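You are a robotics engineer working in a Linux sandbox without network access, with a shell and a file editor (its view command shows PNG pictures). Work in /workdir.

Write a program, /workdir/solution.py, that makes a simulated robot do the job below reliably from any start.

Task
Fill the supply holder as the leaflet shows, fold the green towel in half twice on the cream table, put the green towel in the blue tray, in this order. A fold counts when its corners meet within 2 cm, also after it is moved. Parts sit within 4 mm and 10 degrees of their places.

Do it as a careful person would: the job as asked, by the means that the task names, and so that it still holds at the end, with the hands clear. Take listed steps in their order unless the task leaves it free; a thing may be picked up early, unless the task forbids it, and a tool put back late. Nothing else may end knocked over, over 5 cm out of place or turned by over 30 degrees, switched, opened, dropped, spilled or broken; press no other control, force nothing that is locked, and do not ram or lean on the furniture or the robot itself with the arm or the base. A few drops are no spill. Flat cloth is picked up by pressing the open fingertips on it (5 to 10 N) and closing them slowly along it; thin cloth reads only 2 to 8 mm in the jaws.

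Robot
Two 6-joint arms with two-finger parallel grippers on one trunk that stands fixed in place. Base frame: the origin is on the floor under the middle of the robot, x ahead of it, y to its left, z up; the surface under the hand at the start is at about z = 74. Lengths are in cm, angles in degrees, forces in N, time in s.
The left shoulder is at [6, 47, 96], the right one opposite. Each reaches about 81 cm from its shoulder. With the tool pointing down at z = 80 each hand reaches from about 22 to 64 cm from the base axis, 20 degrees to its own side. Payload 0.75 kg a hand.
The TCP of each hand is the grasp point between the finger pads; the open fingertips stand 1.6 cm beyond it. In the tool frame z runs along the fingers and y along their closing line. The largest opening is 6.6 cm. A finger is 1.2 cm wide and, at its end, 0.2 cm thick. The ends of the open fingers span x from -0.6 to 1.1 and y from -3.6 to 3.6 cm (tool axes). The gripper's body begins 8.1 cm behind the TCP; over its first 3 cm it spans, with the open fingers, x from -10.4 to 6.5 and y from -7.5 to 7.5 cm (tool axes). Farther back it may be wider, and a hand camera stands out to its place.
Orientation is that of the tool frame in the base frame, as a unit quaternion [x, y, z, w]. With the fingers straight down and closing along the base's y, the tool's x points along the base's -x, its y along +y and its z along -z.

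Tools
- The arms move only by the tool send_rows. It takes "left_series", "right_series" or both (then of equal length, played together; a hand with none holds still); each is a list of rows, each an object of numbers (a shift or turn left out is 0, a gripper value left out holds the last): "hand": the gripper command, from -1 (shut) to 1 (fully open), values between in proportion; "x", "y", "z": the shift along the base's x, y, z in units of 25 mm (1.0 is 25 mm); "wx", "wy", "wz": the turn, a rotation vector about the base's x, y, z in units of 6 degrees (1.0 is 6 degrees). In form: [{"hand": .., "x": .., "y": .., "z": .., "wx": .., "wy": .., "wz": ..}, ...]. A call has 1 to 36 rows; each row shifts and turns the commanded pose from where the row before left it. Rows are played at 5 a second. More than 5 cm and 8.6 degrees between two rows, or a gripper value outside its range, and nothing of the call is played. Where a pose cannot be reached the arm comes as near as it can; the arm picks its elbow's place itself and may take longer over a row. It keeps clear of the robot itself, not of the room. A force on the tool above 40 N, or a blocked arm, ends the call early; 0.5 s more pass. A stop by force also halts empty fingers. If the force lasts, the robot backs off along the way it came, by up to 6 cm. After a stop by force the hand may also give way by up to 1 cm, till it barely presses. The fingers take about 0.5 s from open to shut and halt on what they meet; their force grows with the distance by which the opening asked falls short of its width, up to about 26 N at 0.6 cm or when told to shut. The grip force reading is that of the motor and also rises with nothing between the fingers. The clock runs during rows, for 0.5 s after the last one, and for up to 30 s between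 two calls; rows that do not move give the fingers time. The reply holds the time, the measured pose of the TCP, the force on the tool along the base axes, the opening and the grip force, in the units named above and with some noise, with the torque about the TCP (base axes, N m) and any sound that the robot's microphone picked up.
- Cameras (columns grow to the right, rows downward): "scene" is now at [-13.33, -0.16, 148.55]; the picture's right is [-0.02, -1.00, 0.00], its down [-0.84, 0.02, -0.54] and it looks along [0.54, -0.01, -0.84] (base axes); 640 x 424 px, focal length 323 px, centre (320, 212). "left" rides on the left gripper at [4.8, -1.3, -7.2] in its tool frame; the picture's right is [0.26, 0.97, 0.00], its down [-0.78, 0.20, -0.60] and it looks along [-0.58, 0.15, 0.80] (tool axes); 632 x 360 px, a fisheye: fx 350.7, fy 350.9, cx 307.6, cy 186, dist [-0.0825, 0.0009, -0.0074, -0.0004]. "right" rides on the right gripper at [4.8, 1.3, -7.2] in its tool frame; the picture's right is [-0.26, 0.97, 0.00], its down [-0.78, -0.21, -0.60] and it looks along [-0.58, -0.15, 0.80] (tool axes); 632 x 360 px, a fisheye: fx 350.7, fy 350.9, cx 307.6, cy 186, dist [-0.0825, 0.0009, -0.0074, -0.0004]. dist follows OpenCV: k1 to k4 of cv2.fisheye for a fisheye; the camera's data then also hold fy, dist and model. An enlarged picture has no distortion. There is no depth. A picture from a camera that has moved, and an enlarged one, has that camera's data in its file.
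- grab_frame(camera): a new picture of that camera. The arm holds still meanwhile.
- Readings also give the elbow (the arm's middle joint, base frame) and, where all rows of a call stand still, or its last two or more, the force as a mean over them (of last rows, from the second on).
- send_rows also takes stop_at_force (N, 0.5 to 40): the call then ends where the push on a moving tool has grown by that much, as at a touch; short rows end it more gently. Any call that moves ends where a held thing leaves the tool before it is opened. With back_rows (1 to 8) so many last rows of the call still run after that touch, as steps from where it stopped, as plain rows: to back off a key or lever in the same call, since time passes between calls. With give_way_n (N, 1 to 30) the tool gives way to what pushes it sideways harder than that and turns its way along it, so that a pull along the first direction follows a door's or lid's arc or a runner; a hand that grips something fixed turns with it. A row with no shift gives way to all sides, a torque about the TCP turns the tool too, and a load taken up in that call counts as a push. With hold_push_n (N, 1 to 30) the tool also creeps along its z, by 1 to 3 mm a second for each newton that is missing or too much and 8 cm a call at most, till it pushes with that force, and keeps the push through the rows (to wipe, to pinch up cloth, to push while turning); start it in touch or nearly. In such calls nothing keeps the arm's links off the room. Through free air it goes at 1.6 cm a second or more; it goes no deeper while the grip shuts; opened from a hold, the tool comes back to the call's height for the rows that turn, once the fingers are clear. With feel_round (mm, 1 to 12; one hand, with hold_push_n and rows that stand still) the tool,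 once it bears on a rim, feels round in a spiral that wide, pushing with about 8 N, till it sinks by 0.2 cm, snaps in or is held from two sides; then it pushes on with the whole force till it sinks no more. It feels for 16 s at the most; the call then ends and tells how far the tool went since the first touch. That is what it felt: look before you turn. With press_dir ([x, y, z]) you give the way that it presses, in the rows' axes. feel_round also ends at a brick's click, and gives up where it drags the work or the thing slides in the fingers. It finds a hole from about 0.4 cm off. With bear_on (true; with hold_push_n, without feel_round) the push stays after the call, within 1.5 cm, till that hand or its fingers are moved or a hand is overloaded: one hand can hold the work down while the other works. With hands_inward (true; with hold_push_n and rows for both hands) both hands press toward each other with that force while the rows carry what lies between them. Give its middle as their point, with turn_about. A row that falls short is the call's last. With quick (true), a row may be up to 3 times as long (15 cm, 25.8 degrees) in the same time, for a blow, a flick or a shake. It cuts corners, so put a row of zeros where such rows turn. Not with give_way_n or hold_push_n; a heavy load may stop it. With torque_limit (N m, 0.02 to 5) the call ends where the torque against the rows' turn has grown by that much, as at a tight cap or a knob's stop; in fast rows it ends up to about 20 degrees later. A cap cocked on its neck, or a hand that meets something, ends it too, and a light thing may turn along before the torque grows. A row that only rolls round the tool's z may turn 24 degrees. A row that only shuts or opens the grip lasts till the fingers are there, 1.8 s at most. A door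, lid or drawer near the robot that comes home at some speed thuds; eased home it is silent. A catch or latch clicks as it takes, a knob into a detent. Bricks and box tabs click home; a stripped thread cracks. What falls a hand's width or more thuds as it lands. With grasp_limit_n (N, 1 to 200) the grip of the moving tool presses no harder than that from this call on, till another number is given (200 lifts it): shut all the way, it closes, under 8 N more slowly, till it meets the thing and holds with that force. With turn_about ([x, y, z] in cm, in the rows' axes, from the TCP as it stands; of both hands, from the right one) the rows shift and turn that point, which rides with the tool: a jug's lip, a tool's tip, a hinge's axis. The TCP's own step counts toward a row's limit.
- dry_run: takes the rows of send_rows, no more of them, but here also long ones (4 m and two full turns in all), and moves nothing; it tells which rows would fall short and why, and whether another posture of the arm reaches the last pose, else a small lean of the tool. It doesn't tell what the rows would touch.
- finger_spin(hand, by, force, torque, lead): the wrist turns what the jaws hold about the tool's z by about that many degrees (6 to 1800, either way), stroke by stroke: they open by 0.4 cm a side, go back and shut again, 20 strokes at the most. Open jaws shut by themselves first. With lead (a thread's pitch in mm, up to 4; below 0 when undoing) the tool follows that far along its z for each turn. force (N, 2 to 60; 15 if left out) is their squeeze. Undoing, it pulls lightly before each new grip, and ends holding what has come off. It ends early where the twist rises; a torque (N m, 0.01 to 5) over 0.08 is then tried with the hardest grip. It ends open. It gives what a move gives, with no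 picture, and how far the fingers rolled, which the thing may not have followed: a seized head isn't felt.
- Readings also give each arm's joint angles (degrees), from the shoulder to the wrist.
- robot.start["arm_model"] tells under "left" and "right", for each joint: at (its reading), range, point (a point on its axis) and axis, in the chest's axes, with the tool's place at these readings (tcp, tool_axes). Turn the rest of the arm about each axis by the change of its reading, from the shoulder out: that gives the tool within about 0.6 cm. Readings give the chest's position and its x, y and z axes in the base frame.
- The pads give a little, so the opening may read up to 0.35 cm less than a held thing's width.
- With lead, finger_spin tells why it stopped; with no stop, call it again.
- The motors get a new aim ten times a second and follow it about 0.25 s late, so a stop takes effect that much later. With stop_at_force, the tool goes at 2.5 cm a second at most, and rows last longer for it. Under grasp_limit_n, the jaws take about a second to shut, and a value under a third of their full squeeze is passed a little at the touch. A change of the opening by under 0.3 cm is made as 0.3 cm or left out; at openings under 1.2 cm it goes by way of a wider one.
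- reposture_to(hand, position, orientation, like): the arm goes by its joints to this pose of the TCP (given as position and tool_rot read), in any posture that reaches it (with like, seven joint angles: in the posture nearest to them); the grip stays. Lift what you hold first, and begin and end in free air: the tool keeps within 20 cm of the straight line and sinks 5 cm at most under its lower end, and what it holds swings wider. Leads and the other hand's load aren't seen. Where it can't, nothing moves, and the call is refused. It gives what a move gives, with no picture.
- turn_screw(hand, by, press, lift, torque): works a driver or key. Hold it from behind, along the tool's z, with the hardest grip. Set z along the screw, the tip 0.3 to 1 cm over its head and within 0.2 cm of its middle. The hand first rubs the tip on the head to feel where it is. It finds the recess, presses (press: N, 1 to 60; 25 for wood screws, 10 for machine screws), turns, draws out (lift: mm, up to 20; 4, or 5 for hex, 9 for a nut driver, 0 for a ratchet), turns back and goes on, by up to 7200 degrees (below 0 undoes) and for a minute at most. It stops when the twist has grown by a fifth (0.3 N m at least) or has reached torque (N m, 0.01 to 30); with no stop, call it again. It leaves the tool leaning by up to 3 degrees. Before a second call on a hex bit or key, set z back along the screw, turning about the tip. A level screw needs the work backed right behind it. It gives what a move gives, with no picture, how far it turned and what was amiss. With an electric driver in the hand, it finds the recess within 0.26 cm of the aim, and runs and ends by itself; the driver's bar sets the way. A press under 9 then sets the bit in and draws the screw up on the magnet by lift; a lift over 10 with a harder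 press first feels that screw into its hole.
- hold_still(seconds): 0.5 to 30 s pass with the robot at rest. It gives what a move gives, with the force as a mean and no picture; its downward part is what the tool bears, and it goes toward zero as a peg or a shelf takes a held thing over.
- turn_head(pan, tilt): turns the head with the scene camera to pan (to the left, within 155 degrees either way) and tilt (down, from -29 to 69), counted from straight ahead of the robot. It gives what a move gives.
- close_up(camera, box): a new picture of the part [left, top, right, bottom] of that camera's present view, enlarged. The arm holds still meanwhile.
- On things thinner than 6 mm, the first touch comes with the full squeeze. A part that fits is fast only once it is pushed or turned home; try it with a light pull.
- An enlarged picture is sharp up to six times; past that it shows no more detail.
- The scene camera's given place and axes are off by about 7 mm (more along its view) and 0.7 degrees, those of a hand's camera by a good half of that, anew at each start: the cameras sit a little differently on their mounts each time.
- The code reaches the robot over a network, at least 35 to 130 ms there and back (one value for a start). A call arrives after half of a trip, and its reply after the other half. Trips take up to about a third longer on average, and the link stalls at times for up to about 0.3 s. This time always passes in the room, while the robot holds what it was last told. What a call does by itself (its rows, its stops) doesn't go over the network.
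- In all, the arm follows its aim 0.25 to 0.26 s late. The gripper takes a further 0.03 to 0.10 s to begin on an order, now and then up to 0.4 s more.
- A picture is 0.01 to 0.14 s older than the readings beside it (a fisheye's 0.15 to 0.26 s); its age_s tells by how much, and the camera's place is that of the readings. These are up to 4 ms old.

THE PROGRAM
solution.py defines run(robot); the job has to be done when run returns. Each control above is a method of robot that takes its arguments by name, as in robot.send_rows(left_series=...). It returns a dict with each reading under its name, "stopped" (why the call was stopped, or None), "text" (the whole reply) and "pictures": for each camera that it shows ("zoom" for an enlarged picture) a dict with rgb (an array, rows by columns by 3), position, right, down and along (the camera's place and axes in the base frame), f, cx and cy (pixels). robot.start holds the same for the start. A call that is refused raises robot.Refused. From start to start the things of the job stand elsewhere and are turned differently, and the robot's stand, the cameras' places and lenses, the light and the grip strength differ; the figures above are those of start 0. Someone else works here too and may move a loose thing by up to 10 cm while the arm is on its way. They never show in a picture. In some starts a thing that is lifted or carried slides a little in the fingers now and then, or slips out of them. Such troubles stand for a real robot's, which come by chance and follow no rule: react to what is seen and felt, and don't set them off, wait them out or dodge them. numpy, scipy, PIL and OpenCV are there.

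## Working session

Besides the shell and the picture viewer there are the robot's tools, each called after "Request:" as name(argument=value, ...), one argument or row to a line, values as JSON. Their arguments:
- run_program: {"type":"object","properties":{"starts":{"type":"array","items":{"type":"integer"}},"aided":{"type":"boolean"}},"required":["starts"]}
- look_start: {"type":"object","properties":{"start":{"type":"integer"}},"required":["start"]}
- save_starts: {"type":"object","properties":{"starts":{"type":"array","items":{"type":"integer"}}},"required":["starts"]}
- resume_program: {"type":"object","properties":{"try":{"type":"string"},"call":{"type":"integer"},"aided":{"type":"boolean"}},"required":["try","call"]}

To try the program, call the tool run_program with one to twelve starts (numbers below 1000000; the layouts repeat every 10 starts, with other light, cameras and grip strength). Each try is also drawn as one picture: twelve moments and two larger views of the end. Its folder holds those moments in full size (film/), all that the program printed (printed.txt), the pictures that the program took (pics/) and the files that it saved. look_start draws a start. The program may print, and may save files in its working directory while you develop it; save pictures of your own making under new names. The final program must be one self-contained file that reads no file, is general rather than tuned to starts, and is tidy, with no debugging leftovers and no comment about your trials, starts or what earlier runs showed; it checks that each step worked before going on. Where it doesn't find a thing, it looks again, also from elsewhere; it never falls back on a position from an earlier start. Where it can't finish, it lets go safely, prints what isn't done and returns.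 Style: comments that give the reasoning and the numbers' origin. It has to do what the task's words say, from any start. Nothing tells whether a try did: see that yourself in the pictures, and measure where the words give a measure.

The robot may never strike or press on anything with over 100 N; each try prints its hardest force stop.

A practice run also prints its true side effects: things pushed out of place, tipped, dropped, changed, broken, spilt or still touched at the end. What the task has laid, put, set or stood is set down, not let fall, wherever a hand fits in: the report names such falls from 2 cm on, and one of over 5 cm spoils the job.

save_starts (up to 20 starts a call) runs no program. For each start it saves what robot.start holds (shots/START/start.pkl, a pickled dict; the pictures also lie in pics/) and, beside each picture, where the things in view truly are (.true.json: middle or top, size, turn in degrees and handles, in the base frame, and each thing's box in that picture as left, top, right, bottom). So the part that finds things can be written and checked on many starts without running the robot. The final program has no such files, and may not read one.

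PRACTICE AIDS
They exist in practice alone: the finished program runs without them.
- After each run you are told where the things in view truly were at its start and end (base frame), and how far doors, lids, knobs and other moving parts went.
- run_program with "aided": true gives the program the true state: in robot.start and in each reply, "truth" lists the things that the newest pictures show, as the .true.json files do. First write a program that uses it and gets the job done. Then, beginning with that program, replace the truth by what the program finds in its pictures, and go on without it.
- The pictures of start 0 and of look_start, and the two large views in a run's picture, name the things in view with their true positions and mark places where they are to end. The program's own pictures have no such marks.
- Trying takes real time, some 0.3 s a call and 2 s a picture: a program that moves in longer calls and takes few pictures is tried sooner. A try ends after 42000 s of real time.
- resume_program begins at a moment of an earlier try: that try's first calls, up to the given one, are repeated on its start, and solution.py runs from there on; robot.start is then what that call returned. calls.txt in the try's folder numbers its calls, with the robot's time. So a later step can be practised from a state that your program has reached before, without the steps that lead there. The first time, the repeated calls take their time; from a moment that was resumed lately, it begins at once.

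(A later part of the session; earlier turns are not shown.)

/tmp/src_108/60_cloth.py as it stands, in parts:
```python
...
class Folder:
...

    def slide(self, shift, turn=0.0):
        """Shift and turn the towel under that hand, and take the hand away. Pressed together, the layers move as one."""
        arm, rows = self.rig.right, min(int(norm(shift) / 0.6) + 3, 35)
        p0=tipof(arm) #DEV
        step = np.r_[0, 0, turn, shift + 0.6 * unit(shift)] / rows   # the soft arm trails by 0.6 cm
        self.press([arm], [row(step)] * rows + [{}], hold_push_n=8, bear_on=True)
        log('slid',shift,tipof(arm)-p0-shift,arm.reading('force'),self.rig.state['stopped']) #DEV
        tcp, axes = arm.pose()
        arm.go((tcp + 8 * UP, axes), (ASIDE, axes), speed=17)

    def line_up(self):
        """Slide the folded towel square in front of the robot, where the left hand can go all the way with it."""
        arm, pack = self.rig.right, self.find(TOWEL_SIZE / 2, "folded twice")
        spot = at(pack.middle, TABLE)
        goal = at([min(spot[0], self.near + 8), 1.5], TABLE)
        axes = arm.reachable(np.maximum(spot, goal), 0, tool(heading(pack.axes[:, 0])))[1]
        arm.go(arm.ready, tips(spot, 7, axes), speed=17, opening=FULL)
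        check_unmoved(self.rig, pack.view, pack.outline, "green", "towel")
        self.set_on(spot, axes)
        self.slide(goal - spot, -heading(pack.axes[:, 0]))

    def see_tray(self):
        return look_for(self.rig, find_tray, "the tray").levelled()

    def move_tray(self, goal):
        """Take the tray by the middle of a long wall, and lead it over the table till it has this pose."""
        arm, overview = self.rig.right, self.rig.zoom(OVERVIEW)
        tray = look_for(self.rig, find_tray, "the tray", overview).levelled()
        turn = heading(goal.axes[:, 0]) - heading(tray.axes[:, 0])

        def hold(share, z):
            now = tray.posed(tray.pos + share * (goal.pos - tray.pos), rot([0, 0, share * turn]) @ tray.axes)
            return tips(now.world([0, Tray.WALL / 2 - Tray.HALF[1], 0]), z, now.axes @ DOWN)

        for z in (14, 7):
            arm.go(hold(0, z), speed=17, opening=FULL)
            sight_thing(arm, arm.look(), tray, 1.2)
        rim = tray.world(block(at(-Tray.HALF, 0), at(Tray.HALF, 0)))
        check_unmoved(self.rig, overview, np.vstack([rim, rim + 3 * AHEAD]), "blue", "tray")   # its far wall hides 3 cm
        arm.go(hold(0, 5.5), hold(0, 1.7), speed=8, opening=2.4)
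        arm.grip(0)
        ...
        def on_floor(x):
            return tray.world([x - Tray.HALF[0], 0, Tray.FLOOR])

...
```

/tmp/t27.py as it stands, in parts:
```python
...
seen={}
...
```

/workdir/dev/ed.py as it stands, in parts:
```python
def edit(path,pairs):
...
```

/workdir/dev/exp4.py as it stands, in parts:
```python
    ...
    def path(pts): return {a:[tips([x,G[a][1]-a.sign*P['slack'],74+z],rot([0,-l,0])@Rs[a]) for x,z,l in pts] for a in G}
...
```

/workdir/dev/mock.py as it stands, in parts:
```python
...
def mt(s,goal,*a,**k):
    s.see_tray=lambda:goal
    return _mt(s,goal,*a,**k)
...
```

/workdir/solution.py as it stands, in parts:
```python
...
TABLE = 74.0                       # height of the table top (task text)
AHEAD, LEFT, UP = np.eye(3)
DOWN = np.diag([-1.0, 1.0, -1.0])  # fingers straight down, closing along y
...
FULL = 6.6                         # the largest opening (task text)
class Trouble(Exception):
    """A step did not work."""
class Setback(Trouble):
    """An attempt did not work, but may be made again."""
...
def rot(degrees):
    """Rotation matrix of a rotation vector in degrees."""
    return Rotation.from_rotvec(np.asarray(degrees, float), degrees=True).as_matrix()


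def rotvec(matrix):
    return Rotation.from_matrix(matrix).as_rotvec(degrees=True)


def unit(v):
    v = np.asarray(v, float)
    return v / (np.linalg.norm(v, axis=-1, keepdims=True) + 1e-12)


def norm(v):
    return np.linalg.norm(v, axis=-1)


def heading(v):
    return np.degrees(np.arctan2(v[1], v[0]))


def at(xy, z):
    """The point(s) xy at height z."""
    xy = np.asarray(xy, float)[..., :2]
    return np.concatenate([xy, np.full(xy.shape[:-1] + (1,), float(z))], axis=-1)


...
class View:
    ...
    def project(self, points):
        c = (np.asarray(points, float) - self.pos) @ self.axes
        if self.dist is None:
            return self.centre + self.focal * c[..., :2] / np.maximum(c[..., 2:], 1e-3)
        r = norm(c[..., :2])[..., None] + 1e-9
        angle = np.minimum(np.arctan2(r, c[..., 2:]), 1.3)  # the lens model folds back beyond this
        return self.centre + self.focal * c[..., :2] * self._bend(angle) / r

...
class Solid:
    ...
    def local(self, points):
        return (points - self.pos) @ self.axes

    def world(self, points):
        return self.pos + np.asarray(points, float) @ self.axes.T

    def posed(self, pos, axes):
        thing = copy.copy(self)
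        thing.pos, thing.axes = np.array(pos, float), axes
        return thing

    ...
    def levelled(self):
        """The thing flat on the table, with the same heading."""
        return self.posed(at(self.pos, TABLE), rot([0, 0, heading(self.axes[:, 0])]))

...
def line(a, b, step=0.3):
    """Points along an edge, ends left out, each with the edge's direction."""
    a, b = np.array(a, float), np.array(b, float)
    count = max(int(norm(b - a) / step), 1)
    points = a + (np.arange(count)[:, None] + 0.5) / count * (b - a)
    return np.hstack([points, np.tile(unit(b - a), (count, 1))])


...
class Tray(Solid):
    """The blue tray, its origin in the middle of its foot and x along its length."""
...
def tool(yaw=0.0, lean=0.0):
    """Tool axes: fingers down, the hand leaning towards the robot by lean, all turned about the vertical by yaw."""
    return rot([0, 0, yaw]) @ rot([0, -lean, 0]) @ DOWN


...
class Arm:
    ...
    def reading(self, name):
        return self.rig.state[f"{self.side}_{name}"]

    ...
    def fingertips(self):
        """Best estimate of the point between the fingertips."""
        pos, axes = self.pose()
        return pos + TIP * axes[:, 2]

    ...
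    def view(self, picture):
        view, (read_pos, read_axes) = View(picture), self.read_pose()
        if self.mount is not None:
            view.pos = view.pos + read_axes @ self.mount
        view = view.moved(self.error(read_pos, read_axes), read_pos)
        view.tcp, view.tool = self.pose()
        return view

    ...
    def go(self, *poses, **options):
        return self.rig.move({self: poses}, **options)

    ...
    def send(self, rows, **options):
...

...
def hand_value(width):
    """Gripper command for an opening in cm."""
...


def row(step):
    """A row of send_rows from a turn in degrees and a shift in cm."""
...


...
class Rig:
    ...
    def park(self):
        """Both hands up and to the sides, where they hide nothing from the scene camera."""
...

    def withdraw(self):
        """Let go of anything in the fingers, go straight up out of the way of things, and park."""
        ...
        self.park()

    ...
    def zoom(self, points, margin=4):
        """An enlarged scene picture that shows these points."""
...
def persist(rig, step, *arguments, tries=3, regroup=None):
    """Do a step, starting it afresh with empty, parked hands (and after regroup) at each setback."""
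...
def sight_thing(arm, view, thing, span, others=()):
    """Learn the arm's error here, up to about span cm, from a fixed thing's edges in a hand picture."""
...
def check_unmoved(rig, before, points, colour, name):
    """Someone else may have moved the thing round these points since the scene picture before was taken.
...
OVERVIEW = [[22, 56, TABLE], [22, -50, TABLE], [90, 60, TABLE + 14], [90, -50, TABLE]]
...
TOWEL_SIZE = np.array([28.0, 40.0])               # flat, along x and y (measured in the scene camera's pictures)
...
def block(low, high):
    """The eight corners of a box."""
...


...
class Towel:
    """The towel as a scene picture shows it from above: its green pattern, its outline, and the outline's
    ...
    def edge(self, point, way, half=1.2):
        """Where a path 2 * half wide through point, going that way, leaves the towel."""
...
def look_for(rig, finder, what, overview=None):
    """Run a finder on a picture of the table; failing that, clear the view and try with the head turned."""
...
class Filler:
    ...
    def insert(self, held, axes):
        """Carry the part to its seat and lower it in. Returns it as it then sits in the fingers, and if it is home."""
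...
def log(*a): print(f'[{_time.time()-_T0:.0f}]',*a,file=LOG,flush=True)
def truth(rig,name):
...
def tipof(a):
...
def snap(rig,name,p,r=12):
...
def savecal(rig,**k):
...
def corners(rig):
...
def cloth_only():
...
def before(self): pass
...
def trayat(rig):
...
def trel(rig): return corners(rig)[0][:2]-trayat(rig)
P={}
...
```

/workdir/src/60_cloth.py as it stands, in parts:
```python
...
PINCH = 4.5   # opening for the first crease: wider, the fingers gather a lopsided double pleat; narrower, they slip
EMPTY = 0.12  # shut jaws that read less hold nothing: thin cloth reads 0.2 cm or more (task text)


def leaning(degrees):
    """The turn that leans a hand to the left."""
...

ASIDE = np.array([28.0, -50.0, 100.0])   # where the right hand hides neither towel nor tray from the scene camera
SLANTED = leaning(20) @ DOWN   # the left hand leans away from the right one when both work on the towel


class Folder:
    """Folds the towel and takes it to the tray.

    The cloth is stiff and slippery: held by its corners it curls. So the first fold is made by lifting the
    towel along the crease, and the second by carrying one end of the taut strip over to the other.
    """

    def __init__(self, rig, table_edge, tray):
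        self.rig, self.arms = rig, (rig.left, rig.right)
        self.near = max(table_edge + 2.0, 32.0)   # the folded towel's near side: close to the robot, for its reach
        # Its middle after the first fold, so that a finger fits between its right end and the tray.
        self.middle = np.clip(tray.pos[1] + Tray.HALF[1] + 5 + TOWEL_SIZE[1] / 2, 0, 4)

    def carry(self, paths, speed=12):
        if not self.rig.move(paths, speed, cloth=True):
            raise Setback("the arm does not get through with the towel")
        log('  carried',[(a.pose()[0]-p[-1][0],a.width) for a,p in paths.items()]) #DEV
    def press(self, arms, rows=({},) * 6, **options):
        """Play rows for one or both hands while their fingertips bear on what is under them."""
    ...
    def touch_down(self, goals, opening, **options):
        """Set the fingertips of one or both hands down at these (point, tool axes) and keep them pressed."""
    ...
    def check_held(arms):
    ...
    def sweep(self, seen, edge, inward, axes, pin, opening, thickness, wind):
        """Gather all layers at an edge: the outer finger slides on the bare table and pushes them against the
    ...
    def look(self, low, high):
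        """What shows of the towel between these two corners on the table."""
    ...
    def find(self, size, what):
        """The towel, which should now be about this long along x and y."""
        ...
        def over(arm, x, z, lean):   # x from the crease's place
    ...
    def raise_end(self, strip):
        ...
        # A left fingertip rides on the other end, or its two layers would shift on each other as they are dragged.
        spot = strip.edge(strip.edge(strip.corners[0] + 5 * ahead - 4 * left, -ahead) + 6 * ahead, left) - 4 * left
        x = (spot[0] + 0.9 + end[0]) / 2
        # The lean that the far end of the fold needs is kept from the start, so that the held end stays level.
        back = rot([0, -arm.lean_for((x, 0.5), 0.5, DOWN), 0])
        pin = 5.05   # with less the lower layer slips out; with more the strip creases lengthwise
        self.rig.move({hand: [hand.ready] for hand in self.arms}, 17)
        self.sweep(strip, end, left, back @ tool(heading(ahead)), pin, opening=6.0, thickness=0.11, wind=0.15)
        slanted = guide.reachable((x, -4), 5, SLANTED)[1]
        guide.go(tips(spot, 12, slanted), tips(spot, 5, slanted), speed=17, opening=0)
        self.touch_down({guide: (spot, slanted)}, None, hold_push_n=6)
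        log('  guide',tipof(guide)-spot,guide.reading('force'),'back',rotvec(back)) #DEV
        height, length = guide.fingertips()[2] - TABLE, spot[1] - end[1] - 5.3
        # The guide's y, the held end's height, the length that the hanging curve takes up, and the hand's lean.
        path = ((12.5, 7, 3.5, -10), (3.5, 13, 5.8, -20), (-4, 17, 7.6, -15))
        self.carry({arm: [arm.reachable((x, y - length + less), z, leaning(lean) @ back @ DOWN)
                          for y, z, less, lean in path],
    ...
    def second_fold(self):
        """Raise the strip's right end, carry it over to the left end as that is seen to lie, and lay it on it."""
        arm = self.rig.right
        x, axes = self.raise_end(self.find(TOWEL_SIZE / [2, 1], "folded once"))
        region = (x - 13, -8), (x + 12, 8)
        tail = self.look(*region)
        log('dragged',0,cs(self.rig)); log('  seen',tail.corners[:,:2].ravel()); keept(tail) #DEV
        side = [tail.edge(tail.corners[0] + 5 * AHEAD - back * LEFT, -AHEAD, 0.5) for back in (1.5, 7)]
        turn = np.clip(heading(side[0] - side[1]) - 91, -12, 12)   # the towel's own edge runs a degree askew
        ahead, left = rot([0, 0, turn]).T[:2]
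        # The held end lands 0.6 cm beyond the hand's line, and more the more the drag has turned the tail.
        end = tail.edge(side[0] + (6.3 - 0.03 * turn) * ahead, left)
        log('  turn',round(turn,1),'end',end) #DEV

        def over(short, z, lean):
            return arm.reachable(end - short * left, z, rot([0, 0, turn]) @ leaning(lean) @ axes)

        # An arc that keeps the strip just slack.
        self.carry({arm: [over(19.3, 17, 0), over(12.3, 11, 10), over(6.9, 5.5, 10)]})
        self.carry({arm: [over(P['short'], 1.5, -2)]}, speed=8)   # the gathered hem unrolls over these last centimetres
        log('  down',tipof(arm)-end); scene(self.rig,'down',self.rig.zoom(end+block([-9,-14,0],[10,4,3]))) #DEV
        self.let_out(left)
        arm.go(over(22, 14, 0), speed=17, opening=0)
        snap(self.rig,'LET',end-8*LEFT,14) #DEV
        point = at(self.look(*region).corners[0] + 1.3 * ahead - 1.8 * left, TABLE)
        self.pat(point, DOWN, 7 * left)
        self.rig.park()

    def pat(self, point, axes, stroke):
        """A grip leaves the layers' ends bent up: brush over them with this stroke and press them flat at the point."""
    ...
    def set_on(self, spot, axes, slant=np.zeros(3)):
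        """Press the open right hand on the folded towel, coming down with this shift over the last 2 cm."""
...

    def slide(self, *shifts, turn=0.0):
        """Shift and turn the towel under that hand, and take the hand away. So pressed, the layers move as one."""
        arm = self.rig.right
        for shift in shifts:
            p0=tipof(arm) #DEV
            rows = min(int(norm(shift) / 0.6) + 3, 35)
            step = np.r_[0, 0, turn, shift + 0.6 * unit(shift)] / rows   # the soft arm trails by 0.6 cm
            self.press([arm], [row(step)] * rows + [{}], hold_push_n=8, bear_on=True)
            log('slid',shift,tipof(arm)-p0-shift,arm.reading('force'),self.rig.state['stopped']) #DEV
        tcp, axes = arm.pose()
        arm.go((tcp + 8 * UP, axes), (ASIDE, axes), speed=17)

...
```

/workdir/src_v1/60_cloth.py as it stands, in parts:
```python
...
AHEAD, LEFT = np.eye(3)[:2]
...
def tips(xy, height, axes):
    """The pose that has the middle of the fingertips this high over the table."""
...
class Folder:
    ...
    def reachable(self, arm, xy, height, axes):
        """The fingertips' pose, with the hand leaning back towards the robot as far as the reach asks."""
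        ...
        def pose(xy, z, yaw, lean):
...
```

```bash
cd /workdir && cp -r src /tmp/src_109 && cat > /tmp/e.py <<'EOF'
import sys; sys.path.insert(0,'dev')
from ed import edit
edit('src/60_cloth.py',[
('''ASIDE = np.array([28.0, -50.0, 100.0])   # where the right hand hides neither towel nor tray from the scene camera
SLANTED = leaning(20) @ DOWN   # the left hand leans away from the right one when both work on the towel


''',''),
('''EMPTY = 0.12  # shut jaws that read less hold nothing: thin cloth reads 0.2 cm or more (task text)
''','''EMPTY = 0.12  # shut jaws that read less hold nothing: thin cloth reads 0.2 cm or more (task text)
ASIDE = np.array([28.0, -50.0, 100.0])   # where the right hand hides neither towel nor tray from the scene camera
'''),
(('''    """Folds the towel and takes it to the tray.''','''    def __init__(self, rig, table_edge, tray):'''),'''    """Folds the towel and takes it to the tray.

    The cloth is stiff and slippery: held by its corners it curls. So the first fold is made by lifting the
    towel along the crease, and the second by carrying one end of the taut strip over to the other. Hanging
    free, the folded layers would shift on each other, so they are led over the tray's wall under a fingertip.
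    """

'''),
('''        self.middle = np.clip(tray.pos[1] + Tray.HALF[1] + 5 + TOWEL_SIZE[1] / 2, 0, 4)
''','''        self.middle = np.clip(tray.pos[1] + Tray.HALF[1] + 5 + TOWEL_SIZE[1] / 2, 0, 4)
        self.overview = None   # the picture in which the tray was last seen
'''),
("slanted = guide.reachable((x, -4), 5, SLANTED)[1]","slanted = guide.reachable((x, -4), 5, leaning(20) @ DOWN)[1]   # leaning away from the right hand"),
("over(P['short'], 1.5, -2)]}, speed=8)   # the gathered hem unrolls over these last centimetres","over(3.45, 1.5, -2)]}, speed=8)   # the gathered hem unrolls over these last centimetres"),
(("    def slide(self, *shifts, turn=0.0):",None),'''    def slide(self, shift, turn=0.0):
        """Shift and turn the towel under that hand, and take the hand away. So pressed, the layers move as one."""
        arm, rows = self.rig.right, min(int(norm(shift) / 0.6) + 3, 35)
        p0=tipof(arm) #DEV
        step = np.r_[0, 0, turn, shift + 0.6 * unit(shift)] / rows   # the soft arm trails by 0.6 cm
        self.press([arm], [row(step)] * rows + [{}], hold_push_n=8, bear_on=True)
        log('slid',shift,tipof(arm)-p0-shift,arm.reading('force'),self.rig.state['stopped']) #DEV
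        tcp, axes = arm.pose()
        arm.go((tcp + 8 * UP, axes), (ASIDE, axes), speed=17)

    def line_up(self):
        """Slide the folded towel square in front of the robot, where the left hand can go all the way with it."""
        arm, pack = self.rig.right, self.find(TOWEL_SIZE / 2, "folded twice")
        spot, turn = at(pack.middle, TABLE), heading(pack.axes[:, 0])
        goal = at([min(spot[0], self.near + 8), 1.5], TABLE)
        if norm(goal - spot) > 1.5 or abs(turn) > 5:
            axes = arm.reachable(np.maximum(spot, goal), 0, tool(turn))[1]
            arm.go(arm.ready, tips(spot, 7, axes), speed=17, opening=FULL)
            check_unmoved(self.rig, pack.view, pack.outline, "green", "towel")
            self.set_on(spot, axes)
            self.slide(goal - spot, -turn)

    def see_tray(self):
        self.overview = self.rig.zoom(OVERVIEW)
        return look_for(self.rig, find_tray, "the tray", self.overview).levelled()

    def check_tray(self, tray):
        """Make sure that the tray still stands where it was last seen. Its far wall hides 3 cm of the table."""
        foot = tray.world(block(at(-Tray.HALF, 0), at(Tray.HALF, 0)))
        check_unmoved(self.rig, self.overview, np.vstack([foot, foot + 3 * AHEAD]), "blue", "tray")

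    def move_tray(self, goal):
        """Take the tray by the middle of a long wall, and lead it over the table till it has this pose."""
        arm, tray = self.rig.right, self.see_tray()
        turn = heading(goal.axes[:, 0]) - heading(tray.axes[:, 0])
        if norm(tray.pos - goal.pos) < 1 and abs(turn) < 4:
            return tray

        def hold(share, z):   # the grip on the tray when it has gone this share of the way
            now = tray.posed(tray.pos + share * (goal.pos - tray.pos), rot([0, 0, share * turn]) @ tray.axes)
            return tips(now.world([0, Tray.WALL / 2 - Tray.HALF[1], 0]), z, now.axes @ DOWN)

        for z in (14, 7):
            arm.go(hold(0, z), speed=17, opening=FULL)
            sight_thing(arm, arm.look(), tray, 1.2)
        self.check_tray(tray)
        arm.go(hold(0, 5.5), hold(0, 1.7), speed=8, opening=2.4)   # narrow enough to pass beside a towel in it
        arm.grip(0)
        log('  tray grip',arm.width,arm.reading('gripper_force'),tray.local(tipof(arm)),arm.reading('force')) #DEV
        arm.go(*(hold(share, 2.0) for share in np.linspace(0, 1, 7)), hold(1, 1.7), speed=8)
        log('  tray led',arm.width,goal.local(tipof(arm)),rotvec(arm.pose()[1]@(goal.axes@DOWN).T),arm.reading('force'),self.rig.state['stopped']) #DEV
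        snap(self.rig,'led',goal.pos,17); log('  true tray',truth(self.rig,'blue tray')) #DEV
        arm.grip(2.4)
        arm.go(hold(1, 7), hold(1, 14), (ASIDE, hold(1, 0)[1]), speed=15)
        tray = self.see_tray()
        log('TRAYMOVE',goal.local(tray.pos),heading(tray.axes[:,0])-heading(goal.axes[:,0]),truth(self.rig,'blue tray')) #DEV
        if norm(tray.pos - goal.pos) > 2 or norm(rotvec(tray.axes @ goal.axes.T)) > 7:
            raise Setback("the tray has not followed the hand")
        return tray

    def dock(self):
        """Bring the tray end on to the folded towel's closed end: crosswise it is too narrow for the towel."""
        pack = self.find(TOWEL_SIZE / 2, "folded twice")
        left = pack.axes[:, 1]
        # 4.5 cm of bare table are left between them for the fingers, and for lifting the end over the wall.
        return self.move_tray(Tray(pack.edge(pack.middle, -left) - (4.5 + Tray.HALF[0]) * left,
                                   pack.axes @ rot([0, 0, -90])))

    def clamp(self):
        """Renew the left fingertip's push, which fades when the soft arm is moved or the other one is stopped."""
        self.press([self.rig.left], [{}] * 4, hold_push_n=10, bear_on=True)

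    def thin_out(self, left, axes):
        """Let all but the outermost loop slip from the right hand: a thick wad would be drawn out of the clamp."""
        arm, grip = self.rig.right, self.rig.right.fingertips()
        arm.go(tips(grip - 0.2 * left, 1.6, axes), speed=5)
        for _ in range(4):
            if arm.width < 0.45:   # one loop reads 0.2 to 0.4 cm
                break
            arm.grip(1.7)
            arm.go(tips(grip - 0.6 * left, max(arm.fingertips()[2] - TABLE + 0.5, 2.3), axes), speed=5)
            arm.grip(0)
            log('  jiggled',arm.width,round(tipof(arm)[2]-TABLE,2)) #DEV
        self.check_held([arm])

    def lead_over(self, tray):
        """Lift the folded towel's closed end over the tray's wall, while a left fingertip clamps its corners."""
        (guide, arm), pack = self.arms, self.find(TOWEL_SIZE / 2, "folded twice")
        ahead, left = pack.axes.T[:2]
        # The clamp is far enough from the corners to bear on all four layers: the outer ones end 1.5 cm short.
        spot = pack.edge(pack.edge(pack.corners[0] + 4 * ahead - 4 * left, -ahead) + 4 * ahead, left) - 2.8 * left
        wall, square = tray.world([-Tray.HALF[0], 0, 0]), tool(heading(ahead))

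        def beside(point, out):   # the point moved along the towel till it is this far outside that wall
            return point + (out - (point - wall) @ left) * left

        slanted = guide.reachable(beside(spot, 3), 1, leaning(26) @ DOWN)[1]   # clear of the right hand
        guide.go(guide.ready, tips(spot, 12, slanted), tips(spot, 5, slanted), speed=17, opening=0)
        self.touch_down({guide: (spot, slanted)}, None, hold_push_n=10)
        log('  guide',tipof(guide)-spot,guide.reading('force')) #DEV
        arm.go(arm.ready, speed=17)
        self.sweep(pack, pack.edge(pack.middle + 0.3 * ahead, -left), left, square, 4.6,
                   opening=5.3, thickness=0.5, wind=0.2)
        grip, clamp = arm.fingertips(), guide.fingertips()
        self.clamp()
        self.thin_out(left, square)
        self.check_tray(tray)
        snap(self.rig,'freed',pack.middle,15) #DEV
        start, length = (grip - wall) @ left, (clamp - grip) @ left
        log('  start',start,length,guide.reading('force')) #DEV
        inside = 1.5 - length   # with the clamp 3 cm outside, the way over the wall takes up 1.5 cm more

        def follow(*points):   # the held end's distance from the wall, its height, its lean, and the clamp's distance
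            self.carry({arm: [tips(beside(grip, out), z, leaning(lean) @ square) for out, z, lean, _ in points],
                        guide: [tips(beside(clamp, out), clamp[2] - TABLE, slanted) for *_, out in points]}, speed=7)
            log('  guided',(tipof(guide)-wall)@left,tipof(guide)[2]-clamp[2],guide.reading('force'),(tipof(arm)-wall)@left) #DEV
            self.clamp()

        # The towel stays just taut between the hands, so that its lower layers do not sag against the wall.
        follow((start - 0.7, 3.5, 0, start + length - 0.3), (start - 3, 8, -8, start + length - 4.2))
        self.check_held([arm])
        follow((inside + 7, 8, -12, 8), (inside + 1.5, 5, -20, 4), (inside, 2.5, -25, 3), (inside, 0.6, -25, 3))
        snap(self.rig,'in',wall,14) #DEV
        away = leaning(-25) @ square
        arm.send([{"hand": hand_value(w)} for w in (1.2, 1.6, 2.0, 2.4)] + [{}])
        arm.go(tips(beside(grip, inside - 3), 6, away), tips(beside(grip, inside - 8), 13, away), speed=12)
        snap(self.rig,'dropped',wall,14) #DEV

    def ends(self, tray):
        """How far the towel's two ends lie from the tray's left end, along its middle line."""
        box = tray.world(block([-12, -8, 0], [12, 8, 3]))
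        pack, along = Towel(self.rig.zoom(box), box), tray.axes[:, 0]
        # On blue, the outline is drawn 0.7 cm too wide.
        return [tray.local(pack.edge(tray.pos, way * along, 3))[0] - 0.7 * way + Tray.HALF[0] for way in (-1, 1)]

    def draw_in(self, tray):
        """Press on the end that lies on the tray's floor, release the clamp, and draw the rest over the wall."""
        guide, arm = self.arms
        axes, along, end = tray.axes @ DOWN, tray.axes[:, 0], self.ends(tray)[1]
        log('  end',-end) #DEV
        if end < 5:
            raise Setback("the towel has not come over the tray's wall")
        spot = tray.on_floor(max(end - 4.3, 6.5))   # off the crease, and off the slope under the wall
        arm.go(tips(spot + 4 * along, 12, axes), speed=17, opening=FULL)
        # The fingers come down towards the wall, or they would draw the bridging top layers out of the clamp.
        self.set_on(spot, axes, -2.5 * along)
        point, slanted = guide.fingertips(), guide.pose()[1]
        guide.go(tips(point + LEFT, 5, slanted), tips(point + 10 * LEFT, 14, slanted), guide.ready, speed=17)
        self.slide((26.5 - end) * along)   # the end stops about 3 cm short of that, as the tray yields a little
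        snap(self.rig,'drawn',tray.pos,15) #DEV

    def load(self):
        self.line_up()
        tray = self.dock()
        self.lead_over(tray)
        self.draw_in(tray)

    def square_up(self):
        """Even the layers' ends by sliding them back against the tray's wall, as with a stack of paper."""
        for _ in range(4):
            tray = self.see_tray()
            (gap, end), along = self.ends(tray), tray.axes[:, 0]
            log('  ENDS',gap,end,13-trel(self.rig)[1]) #DEV
            self.set_on(tray.on_floor(max(end - 6, 6.5)), tray.axes @ DOWN)
            if end > TOWEL_SIZE[1] / 2 + 1.3:   # there is room for the whole towel, so no tail leans on the wall
                # At the corners the gap is about 0.9 cm less than measured: the longest layers give that much.
                self.slide((Tray.WALL - gap) * along)
                snap(self.rig,'squared',tray.pos,15); log('  GAP',13-trel(self.rig)[1]) #DEV
                return
            self.slide((24.5 - end) * along)
        raise Trouble("the towel does not slide into the tray")

    def flatten(self):
        """Press the corners flat in the tray, keeping the fingers off its walls."""
        arm, tray, room = self.rig.right, self.see_tray(), Tray.HALF - 2.3
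        corner = tray.local(look_for(self.rig, find_towel, "the towel").corners[0])[:2]
        point = tray.world(at(np.clip(corner + [2.3, 1.3], -room, room), Tray.FLOOR))
        log('  patpoint',tray.local(point),tray.local(corners(self.rig)[2])) #DEV
        self.pat(point, arm.reachable(point, 1, tray.axes @ DOWN)[1], -1.5 * tray.axes[:, 0])
        arm.go((ASIDE, tray.axes @ DOWN), speed=17)
        snap(self.rig,'patted',tray.pos,15) #DEV

    def transfer(self):
        """Put the folded towel in the tray, which is fetched for that and in any case put back."""
        savecal(self.rig,edge=self.near-2); before(self) #DEV
        home = self.see_tray()
        t0=trayat(self.rig) #DEV
        try:
            for step in (self.load, self.square_up, self.flatten):
                persist(self.rig, step)
        except (Trouble, self.rig.robot.Refused):
            self.rig.withdraw()
            raise
        finally:
            persist(self.rig, self.move_tray, home)
        self.rig.park()
        snap(self.rig,'END',home.pos,15); log('TRAY',trayat(self.rig)-t0,trel(self.rig)) #DEV

    def check_stowed(self):
        """The crease may stand 2.5 cm over the tray's wall, so the outlines are compared as the camera sees them."""
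        tray, towel = self.see_tray(), look_for(self.rig, find_towel, "the towel")
        room = tray.world(block(at(-Tray.HALF - 0.5, 0), at(Tray.HALF + 0.5, Tray.HEIGHT + 2.5)))
        hull = cv2.convexHull(towel.view.project(room).astype(np.float32))
        inside = [cv2.pointPolygonTest(hull, uv, False) >= 0 for uv in towel.view.project(towel.outline).tolist()]
        log('STOWED',np.mean(inside),towel.size) #DEV
        if np.mean(inside) < 0.95:
            raise Trouble("the towel does not lie within the tray")
'''),
])
EOF
python3 /tmp/e.py && cat > dev/exp62.py <<'EOF'
_run=run
def record(*a,**k): pass
def run(robot):
    log('VAR',P)
    cloth_only(); return _run(robot)
EOF
sed -i 's/G\[.Folder.\].ends=lambda s,t:\[3.,12.\]/_e=iter([[3.,12.],[1.,19.],[3.,23.]]); G["Folder"].ends=lambda s,t:next(_e)/; s/    s.see_tray=lambda:goal/    old=s.see_tray(); q=iter([old]); s.see_tray=lambda:next(q,goal)/' dev/mock.py
./build.sh dev/exp62.py && python3 dev/mock.py && python3 dev/lint.py; ./build.sh final && python3 dev/mock.py && python3 dev/lint.py; awk 'length>120' solution.py; wc -l solution.py; grep -n "P\[\|log(\|DEV" solution.py | head
```

```text
All done.
mock ok, calls 195
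undefined {'CAL'}
unused ['st', 'fold_err', 'tpart', 'loadcal', 'saveview', 'after', 'rel']
self? set()
All done.
mock ok, calls 177
undefined set()
unused ['run']
self? set()
2110 solution.py
354:    rgb, tints = rgb[pale], np.log(rgb[pale][:, ::2] / rgb[pale][:, 1:2])
416:    step = norm(np.log((sample(view.rgb, outer) + 10.0) / (sample(view.rgb, inner) + 10.0)))
985:        misfit = norm(np.log(np.sort(sides)[::-1] * plan.cell / size)) + 1 - cv2.contourArea(contour) / np.prod(sides)
1099:        tint = np.log(top[..., 1] / top[..., 0])
```

```bash
cd /workdir && cp solution.py dev/final_110.py && cp -r src /tmp/src_110
```

```text
(no output)
```

Request:
run_program(
  starts=[640,641,642,643,644,645,646,647,648,649],
)

```text
start 640: the program ran to its end; ended at 482 s after 355 calls; force stops 0; side effects: none; picture: runs/110_start640/film.png
truly, at the start (base frame, cm): green wire spool middle [43.4, 43.1, 75.5], turned -92.0 degrees; red wire spool middle [40.3, 54.5, 75.5], turned -176.0 degrees; black wire spool middle [36.3, 27.5, 75.5], turned -26.0 degrees; glue bottle middle [49.8, 50.3, 77.9], turned -51.0 degrees; blue fuse jar middle [36.3, 34.7, 76.1], turned -118.0 degrees; yellow grease pot middle [34.6, 42.6, 75.6], turned 12.0 degrees; green towel middle [42.1, 2.2, 74.1], its own corners [[26.1, 21.8, 74.1], [29.5, -18.2, 74.1], [57.2, -16.9, 74.1], [53.8, 23.0, 74.1]], 100% lying open; cream table top [60.0, 1.5, 74.0], turned -90.0 degrees; towel tray top [45.0, -33.0, 74.4], turned -90.0 degrees; blue tray middle [45.0, -33.0, 75.7], turned -90.0 degrees
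truly, at the end (base frame, cm): green wire spool middle [58.2, 28.7, 76.3], turned -93.0 degrees; red wire spool middle [58.2, 43.1, 76.3], turned -176.0 degrees; black wire spool middle [58.2, 36.0, 76.3], turned 14.0 degrees; glue bottle middle [52.0, 43.1, 78.7], turned -53.0 degrees; blue fuse jar middle [51.9, 35.9, 76.9], turned -118.0 degrees; yellow grease pot middle [52.0, 28.7, 76.4], turned 11.0 degrees; green towel middle [42.3, -32.3, 74.8], its own corners [[32.4, -38.2, 74.6], [32.4, -37.8, 74.8], [33.3, -38.1, 75.9], [32.6, -37.8, 74.5]], 26% lying open; cream table top [60.0, 1.5, 74.0], turned -90.0 degrees; towel tray top [45.2, -32.4, 74.4], turned -91.0 degrees; blue tray middle [45.2, -32.4, 75.7], turned -91.0 degrees
All done.

start 641: the program ran to its end; ended at 528 s after 371 calls; force stops 0; side effects: none; picture: runs/110_start641/film.png
truly, at the start (base frame, cm): green wire spool middle [42.2, 47.9, 75.5], turned -106.0 degrees; red wire spool middle [43.5, 39.5, 75.5], turned 169.0 degrees; black wire spool middle [41.1, 29.8, 75.5], turned 156.0 degrees; glue bottle middle [32.7, 34.9, 77.9], turned -107.0 degrees; blue fuse jar middle [29.2, 43.0, 76.1], turned 176.0 degrees; yellow grease pot middle [32.2, 53.2, 75.6], turned 138.0 degrees; green towel middle [50.4, 0.6, 74.1], its own corners [[35.0, 20.6, 74.1], [37.2, -19.4, 74.1], [64.9, -19.0, 74.1], [62.7, 21.1, 74.1]], 100% lying open; cream table top [60.0, 1.5, 74.0], turned -90.0 degrees; towel tray top [45.0, -33.0, 74.4], turned -90.0 degrees; blue tray middle [45.0, -33.0, 75.7], turned -90.0 degrees; leaflet middle [76.0, 32.2, 87.3], turned -95.0 degrees
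truly, at the end (base frame, cm): green wire spool middle [58.2, 28.7, 76.3], turned -102.0 degrees; red wire spool middle [58.1, 43.2, 76.3], turned 158.0 degrees; black wire spool middle [58.3, 36.0, 76.3], turned 156.0 degrees; glue bottle middle [52.0, 43.2, 78.7], turned -108.0 degrees; blue fuse jar middle [52.0, 35.9, 76.9], turned 175.0 degrees; yellow grease pot middle [52.0, 28.8, 76.4], turned 139.0 degrees; green towel middle [42.3, -32.2, 74.8], its own corners [[32.3, -38.1, 74.5], [32.3, -37.8, 75.3], [33.1, -38.3, 75.8], [32.8, -37.8, 74.5]], 27% lying open; cream table top [60.0, 1.5, 74.0], turned -90.0 degrees; towel tray top [45.0, -32.5, 74.4], turned -91.0 degrees; blue tray middle [45.0, -32.5, 75.7], turned -91.0 degrees
Setback: the red spool is not in the fingers.
Setback: the green spool is not in the fingers.
All done.

start 642: the program ran to its end; ended at 489 s after 361 calls; force stops 2, the hardest at 40 N; side effects: none; picture: runs/110_start642/film.png
truly, at the start (base frame, cm): green wire spool middle [55.9, 51.4, 75.5], turned 69.0 degrees; red wire spool middle [49.5, 28.3, 75.5], turned -66.0 degrees; black wire spool middle [38.4, 42.5, 75.5], turned -151.0 degrees; glue bottle middle [38.4, 33.8, 77.9], turned 65.0 degrees; blue fuse jar middle [33.7, 53.8, 76.1], turned 80.0 degrees; yellow grease pot middle [43.2, 53.1, 75.6], turned -28.0 degrees; green towel middle [51.9, 0.5, 74.1], its own corners [[34.6, 18.9, 74.1], [40.8, -20.8, 74.1], [68.3, -17.5, 74.1], [62.1, 22.1, 74.1]], 100% lying open; cream table top [65.0, 1.5, 74.0], turned -90.0 degrees; towel tray top [50.0, -33.0, 74.4], turned -90.0 degrees; blue tray middle [50.0, -33.0, 75.7], turned -90.0 degrees
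truly, at the end (base frame, cm): green wire spool middle [63.3, 28.8, 76.3], turned 72.0 degrees; red wire spool middle [63.3, 43.2, 76.3], turned -67.0 degrees; black wire spool middle [63.2, 36.0, 76.3], turned -151.0 degrees; glue bottle middle [57.0, 43.2, 78.7], turned 66.0 degrees; blue fuse jar middle [57.0, 35.9, 76.9], turned 80.0 degrees; yellow grease pot middle [57.0, 28.7, 76.4], turned -28.0 degrees; green towel middle [46.1, -32.1, 74.8], its own corners [[36.6, -38.6, 74.6], [36.6, -38.3, 74.8], [37.0, -38.4, 75.8], [36.8, -37.9, 74.5]], 25% lying open; cream table top [65.0, 1.5, 74.0], turned -90.0 degrees; towel tray top [49.3, -32.5, 74.4], turned -91.0 degrees; blue tray middle [49.3, -32.5, 75.7], turned -91.0 degrees
All done.

start 643: the program ran to its end; ended at 507 s after 369 calls; force stops 0; side effects: none; picture: runs/110_start643/film.png
truly, at the start (base frame, cm): green wire spool middle [32.6, 54.3, 75.5], turned -175.0 degrees; red wire spool middle [37.7, 35.2, 75.5], turned -91.0 degrees; black wire spool middle [39.2, 27.9, 75.5], turned 89.0 degrees; glue bottle middle [47.2, 51.1, 77.9], turned -42.0 degrees; blue fuse jar middle [44.4, 42.1, 76.1], turned -132.0 degrees; yellow grease pot middle [30.3, 42.2, 75.6], turned -99.0 degrees; green towel middle [46.2, -1.3, 74.1], its own corners [[30.3, 18.4, 74.1], [33.5, -21.6, 74.1], [61.2, -20.5, 74.1], [58.0, 19.5, 74.1]], 100% lying open; cream table top [60.0, 1.5, 74.0], turned -90.0 degrees; towel tray top [45.0, -33.0, 74.4], turned -90.0 degrees; leaflet middle [75.7, 21.2, 87.3], turned -91.0 degrees
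truly, at the end (base frame, cm): green wire spool middle [58.3, 28.8, 76.3], turned -162.0 degrees; red wire spool middle [58.3, 43.2, 76.3], turned -101.0 degrees; black wire spool middle [58.2, 36.0, 76.3], turned 88.0 degrees; glue bottle middle [52.0, 43.1, 78.7], turned -43.0 degrees; blue fuse jar middle [51.9, 35.9, 76.9], turned -132.0 degrees; yellow grease pot middle [52.0, 28.8, 76.4], turned -98.0 degrees; green towel middle [42.7, -32.4, 74.8], its own corners [[32.7, -38.6, 74.7], [32.8, -37.5, 75.4], [33.6, -39.0, 75.3], [32.9, -38.0, 74.5]], 26% lying open; cream table top [60.0, 1.5, 74.0], turned -90.0 degrees; towel tray top [45.6, -32.4, 74.4], turned -93.0 degrees; blue tray middle [45.6, -32.4, 75.7], turned -93.0 degrees
Setback: the green spool is not in the fingers.
All done.

start 644: the program ran to its end; ended at 522 s after 365 calls; force stops 0; side effects: none; picture: runs/110_start644/film.png
truly, at the start (base frame, cm): green wire spool middle [44.1, 29.9, 75.5], turned 84.0 degrees; red wire spool middle [34.8, 27.6, 75.5], turned 148.0 degrees; black wire spool middle [34.0, 43.8, 75.5], turned 72.0 degrees; glue bottle middle [42.9, 53.7, 77.9], turned -149.0 degrees; blue fuse jar middle [55.1, 51.4, 76.1], turned 86.0 degrees; yellow grease pot middle [30.4, 36.1, 75.6], turned 148.0 degrees; green towel middle [47.6, -1.1, 74.1], its own corners [[31.8, 18.6, 74.1], [34.8, -21.4, 74.1], [62.5, -20.4, 74.1], [59.5, 19.6, 74.1]], 100% lying open; cream table top [60.0, 1.5, 74.0], turned -90.0 degrees; towel tray top [45.0, -33.0, 74.4], turned -90.0 degrees; blue tray middle [45.0, -33.0, 75.7], turned -90.0 degrees
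truly, at the end (base frame, cm): green wire spool middle [58.1, 28.8, 76.3], turned 83.0 degrees; red wire spool middle [58.2, 43.3, 76.3], turned 147.0 degrees; black wire spool middle [58.3, 36.0, 76.3], turned 73.0 degrees; glue bottle middle [52.1, 43.2, 78.7], turned -147.0 degrees; blue fuse jar middle [51.9, 35.9, 76.9], turned 87.0 degrees; yellow grease pot middle [52.1, 28.8, 76.4], turned 147.0 degrees; green towel middle [42.8, -32.6, 74.8], its own corners [[32.8, -38.6, 74.6], [33.6, -38.5, 75.0], [34.0, -38.7, 75.7], [32.8, -38.0, 74.5]], 26% lying open; cream table top [60.0, 1.5, 74.0], turned -90.0 degrees; towel tray top [45.6, -32.6, 74.4], turned -91.0 degrees; blue tray middle [45.6, -32.6, 75.7], turned -91.0 degrees
Setback: the grease pot is not in the fingers.
All done.

start 645: the program ran to its end; ended at 481 s after 351 calls; force stops 0; side effects: none; picture: runs/110_start645/film.png
truly, at the start (base frame, cm): green wire spool middle [48.8, 53.8, 75.5], turned -96.0 degrees; red wire spool middle [43.6, 30.4, 75.5], turned 112.0 degrees; black wire spool middle [36.6, 29.2, 75.5], turned -179.0 degrees; glue bottle middle [39.0, 47.2, 77.9], turned -130.0 degrees; blue fuse jar middle [27.7, 30.0, 76.1], turned -71.0 degrees; yellow grease pot middle [38.2, 39.0, 75.6], turned 31.0 degrees; green towel middle [50.7, 0.0, 74.1], its own corners [[35.8, 20.4, 74.1], [37.0, -19.7, 74.1], [64.7, -19.9, 74.1], [63.5, 20.2, 74.1]], 100% lying open; cream table top [60.0, 1.5, 74.0], turned -90.0 degrees; towel tray top [45.0, -33.0, 74.4], turned -90.0 degrees; blue tray middle [45.0, -33.0, 75.7], turned -90.0 degrees
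truly, at the end (base frame, cm): green wire spool middle [58.3, 28.7, 76.3], turned -97.0 degrees; red wire spool middle [58.2, 43.2, 76.3], turned 105.0 degrees; black wire spool middle [58.3, 35.9, 76.3], turned 179.0 degrees; glue bottle middle [52.0, 43.1, 78.7], turned -130.0 degrees; blue fuse jar middle [52.0, 35.9, 76.9], turned -72.0 degrees; yellow grease pot middle [51.9, 28.8, 76.4], turned 33.0 degrees; green towel middle [42.6, -32.6, 74.8], its own corners [[32.5, -38.3, 74.5], [32.5, -38.0, 74.7], [32.9, -38.0, 76.1], [33.0, -38.1, 74.5]], 26% lying open; cream table top [60.0, 1.5, 74.0], turned -90.0 degrees; towel tray top [45.2, -32.6, 74.4], turned -91.0 degrees; blue tray middle [45.2, -32.6, 75.7], turned -91.0 degrees
All done.

start 646: the program ran to its end; ended at 477 s after 351 calls; force stops 0; side effects: none; picture: runs/110_start646/film.png
truly, at the start (base frame, cm): green wire spool middle [37.6, 50.0, 75.5], turned 9.0 degrees; red wire spool middle [33.7, 41.1, 75.5], turned 110.0 degrees; black wire spool middle [39.0, 30.3, 75.5], turned -22.0 degrees; glue bottle middle [30.3, 33.9, 77.9], turned 122.0 degrees; blue fuse jar middle [26.6, 51.7, 76.1], turned -160.0 degrees; yellow grease pot middle [26.2, 41.6, 75.6], turned 119.0 degrees; green towel middle [43.9, 1.6, 74.1], its own corners [[30.1, 22.7, 74.1], [29.3, -17.4, 74.1], [57.0, -19.0, 74.1], [57.8, 21.1, 74.1]], 100% lying open; cream table top [55.0, 1.5, 74.0], turned -90.0 degrees; towel tray top [40.0, -33.0, 74.4], turned -90.0 degrees; blue tray middle [40.0, -33.0, 75.7], turned -90.0 degrees; leaflet middle [71.9, 22.1, 87.3], turned -93.0 degrees
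truly, at the end (base frame, cm): green wire spool middle [53.3, 28.8, 76.3], turned 9.0 degrees; red wire spool middle [53.3, 43.2, 76.3], turned 109.0 degrees; black wire spool middle [53.3, 36.0, 76.3], turned -22.0 degrees; glue bottle middle [46.8, 43.1, 78.7], turned 122.0 degrees; blue fuse jar middle [47.0, 35.9, 76.9], turned -160.0 degrees; yellow grease pot middle [47.0, 28.7, 76.4], turned 119.0 degrees; green towel middle [37.3, -32.4, 74.8], its own corners [[27.4, -38.7, 74.5], [27.4, -38.1, 74.7], [28.6, -38.9, 75.7], [27.8, -38.2, 74.5]], 26% lying open; cream table top [55.0, 1.5, 74.0], turned -90.0 degrees; towel tray top [40.1, -32.7, 74.4], turned -91.0 degrees; blue tray middle [40.1, -32.7, 75.7], turned -91.0 degrees
All done.

start 647: the program ran to its end; ended at 507 s after 347 calls; force stops 0; side effects: none; picture: runs/110_start647/film.png
truly, at the start (base frame, cm): green wire spool middle [46.6, 47.5, 75.5], turned 171.0 degrees; red wire spool middle [42.5, 29.1, 75.5], turned -100.0 degrees; black wire spool middle [51.5, 30.7, 75.5], turned -166.0 degrees; glue bottle middle [49.1, 37.0, 77.9], turned -175.0 degrees; blue fuse jar middle [42.7, 37.4, 76.1], turned 32.0 degrees; yellow grease pot middle [62.8, 51.9, 75.6], turned 32.0 degrees; green towel middle [52.9, -1.1, 74.1], its own corners [[37.2, 18.7, 74.1], [40.0, -21.3, 74.1], [67.7, -20.4, 74.1], [64.9, 19.6, 74.1]], 100% lying open; cream table top [70.0, 1.5, 74.0], turned -90.0 degrees; towel tray top [55.0, -33.0, 74.4], turned -90.0 degrees
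truly, at the end (base frame, cm): green wire spool middle [68.3, 28.8, 76.3], turned 170.0 degrees; red wire spool middle [68.3, 43.3, 76.3], turned -101.0 degrees; black wire spool middle [68.3, 36.0, 76.3], turned -129.0 degrees; glue bottle middle [62.0, 43.1, 78.7], turned -175.0 degrees; blue fuse jar middle [61.9, 35.9, 76.9], turned 33.0 degrees; yellow grease pot middle [62.0, 28.7, 76.4], turned 33.0 degrees; green towel middle [52.5, -32.3, 74.8], its own corners [[42.4, -38.2, 74.6], [42.4, -37.7, 74.8], [43.2, -38.3, 75.7], [42.9, -37.5, 74.5]], 26% lying open; cream table top [70.0, 1.5, 74.0], turned -90.0 degrees; towel tray top [55.1, -32.1, 74.4], turned -91.0 degrees
All done.

start 648: the program ran to its end; ended at 490 s after 346 calls; force stops 0; side effects: none; picture: runs/110_start648/film.png
truly, at the start (base frame, cm): green wire spool middle [39.7, 51.2, 75.5], turned 84.0 degrees; red wire spool middle [38.2, 42.1, 75.5], turned 133.0 degrees; black wire spool middle [41.4, 32.9, 75.5], turned 86.0 degrees; glue bottle middle [31.3, 30.3, 77.9], turned 83.0 degrees; blue fuse jar middle [29.2, 47.0, 76.1], turned -40.0 degrees; yellow grease pot middle [50.6, 53.5, 75.6], turned 106.0 degrees; green towel middle [48.8, 1.0, 74.1], its own corners [[30.9, 18.8, 74.1], [38.3, -20.6, 74.1], [65.7, -16.5, 74.1], [58.3, 22.9, 74.1]], 100% lying open; cream table top [60.0, 1.5, 74.0], turned -90.0 degrees; towel tray top [45.0, -33.0, 74.4], turned -90.0 degrees; blue tray middle [45.0, -33.0, 75.7], turned -90.0 degrees
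truly, at the end (base frame, cm): green wire spool middle [58.3, 28.8, 76.3], turned 83.0 degrees; red wire spool middle [58.3, 43.2, 76.3], turned 135.0 degrees; black wire spool middle [58.3, 35.9, 76.3], turned 85.0 degrees; glue bottle middle [52.1, 43.1, 78.7], turned 81.0 degrees; blue fuse jar middle [51.9, 35.9, 76.9], turned -40.0 degrees; yellow grease pot middle [51.9, 28.7, 76.4], turned 107.0 degrees; green towel middle [42.3, -33.0, 74.8], its own corners [[32.2, -38.9, 74.6], [32.3, -38.6, 74.9], [32.7, -38.9, 75.6], [32.6, -38.5, 74.5]], 27% lying open; cream table top [60.0, 1.5, 74.0], turned -90.0 degrees; towel tray top [45.1, -32.5, 74.4], turned -92.0 degrees; blue tray middle [45.1, -32.5, 75.7], turned -92.0 degrees
All done.

start 649: the program ran to its end; ended at 481 s after 349 calls; force stops 0; side effects: none; picture: runs/110_start649/film.png
truly, at the start (base frame, cm): green wire spool middle [34.6, 45.2, 75.5], turned -155.0 degrees; red wire spool middle [45.6, 41.2, 75.5], turned 103.0 degrees; black wire spool middle [43.0, 30.3, 75.5], turned 171.0 degrees; glue bottle middle [30.0, 38.4, 77.9], turned 22.0 degrees; blue fuse jar middle [39.7, 55.8, 76.1], turned 141.0 degrees; yellow grease pot middle [34.4, 28.7, 75.6], turned -28.0 degrees; green towel middle [44.9, -0.4, 74.1], its own corners [[27.9, 18.3, 74.1], [33.4, -21.4, 74.1], [60.9, -18.7, 74.1], [55.5, 21.0, 74.1]], 100% lying open; cream table top [60.0, 1.5, 74.0], turned -90.0 degrees; towel tray top [45.0, -33.0, 74.4], turned -90.0 degrees; blue tray middle [45.0, -33.0, 75.7], turned -90.0 degrees
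truly, at the end (base frame, cm): green wire spool middle [58.3, 28.7, 76.3], turned -156.0 degrees; red wire spool middle [58.2, 43.1, 76.3], turned 103.0 degrees; black wire spool middle [58.2, 36.0, 76.3], turned 171.0 degrees; glue bottle middle [52.0, 43.2, 78.7], turned 17.0 degrees; blue fuse jar middle [51.9, 36.1, 76.9], turned 143.0 degrees; yellow grease pot middle [52.0, 28.8, 76.4], turned -30.0 degrees; green towel middle [42.6, -32.1, 74.8], its own corners [[32.4, -37.8, 74.5], [32.4, -37.3, 74.7], [32.8, -37.3, 76.0], [33.0, -37.5, 74.5]], 27% lying open; cream table top [60.0, 1.5, 74.0], turned -90.0 degrees; towel tray top [45.1, -32.4, 74.4], turned -91.0 degrees; blue tray middle [45.1, -32.4, 75.7], turned -91.0 degrees
All done.
```

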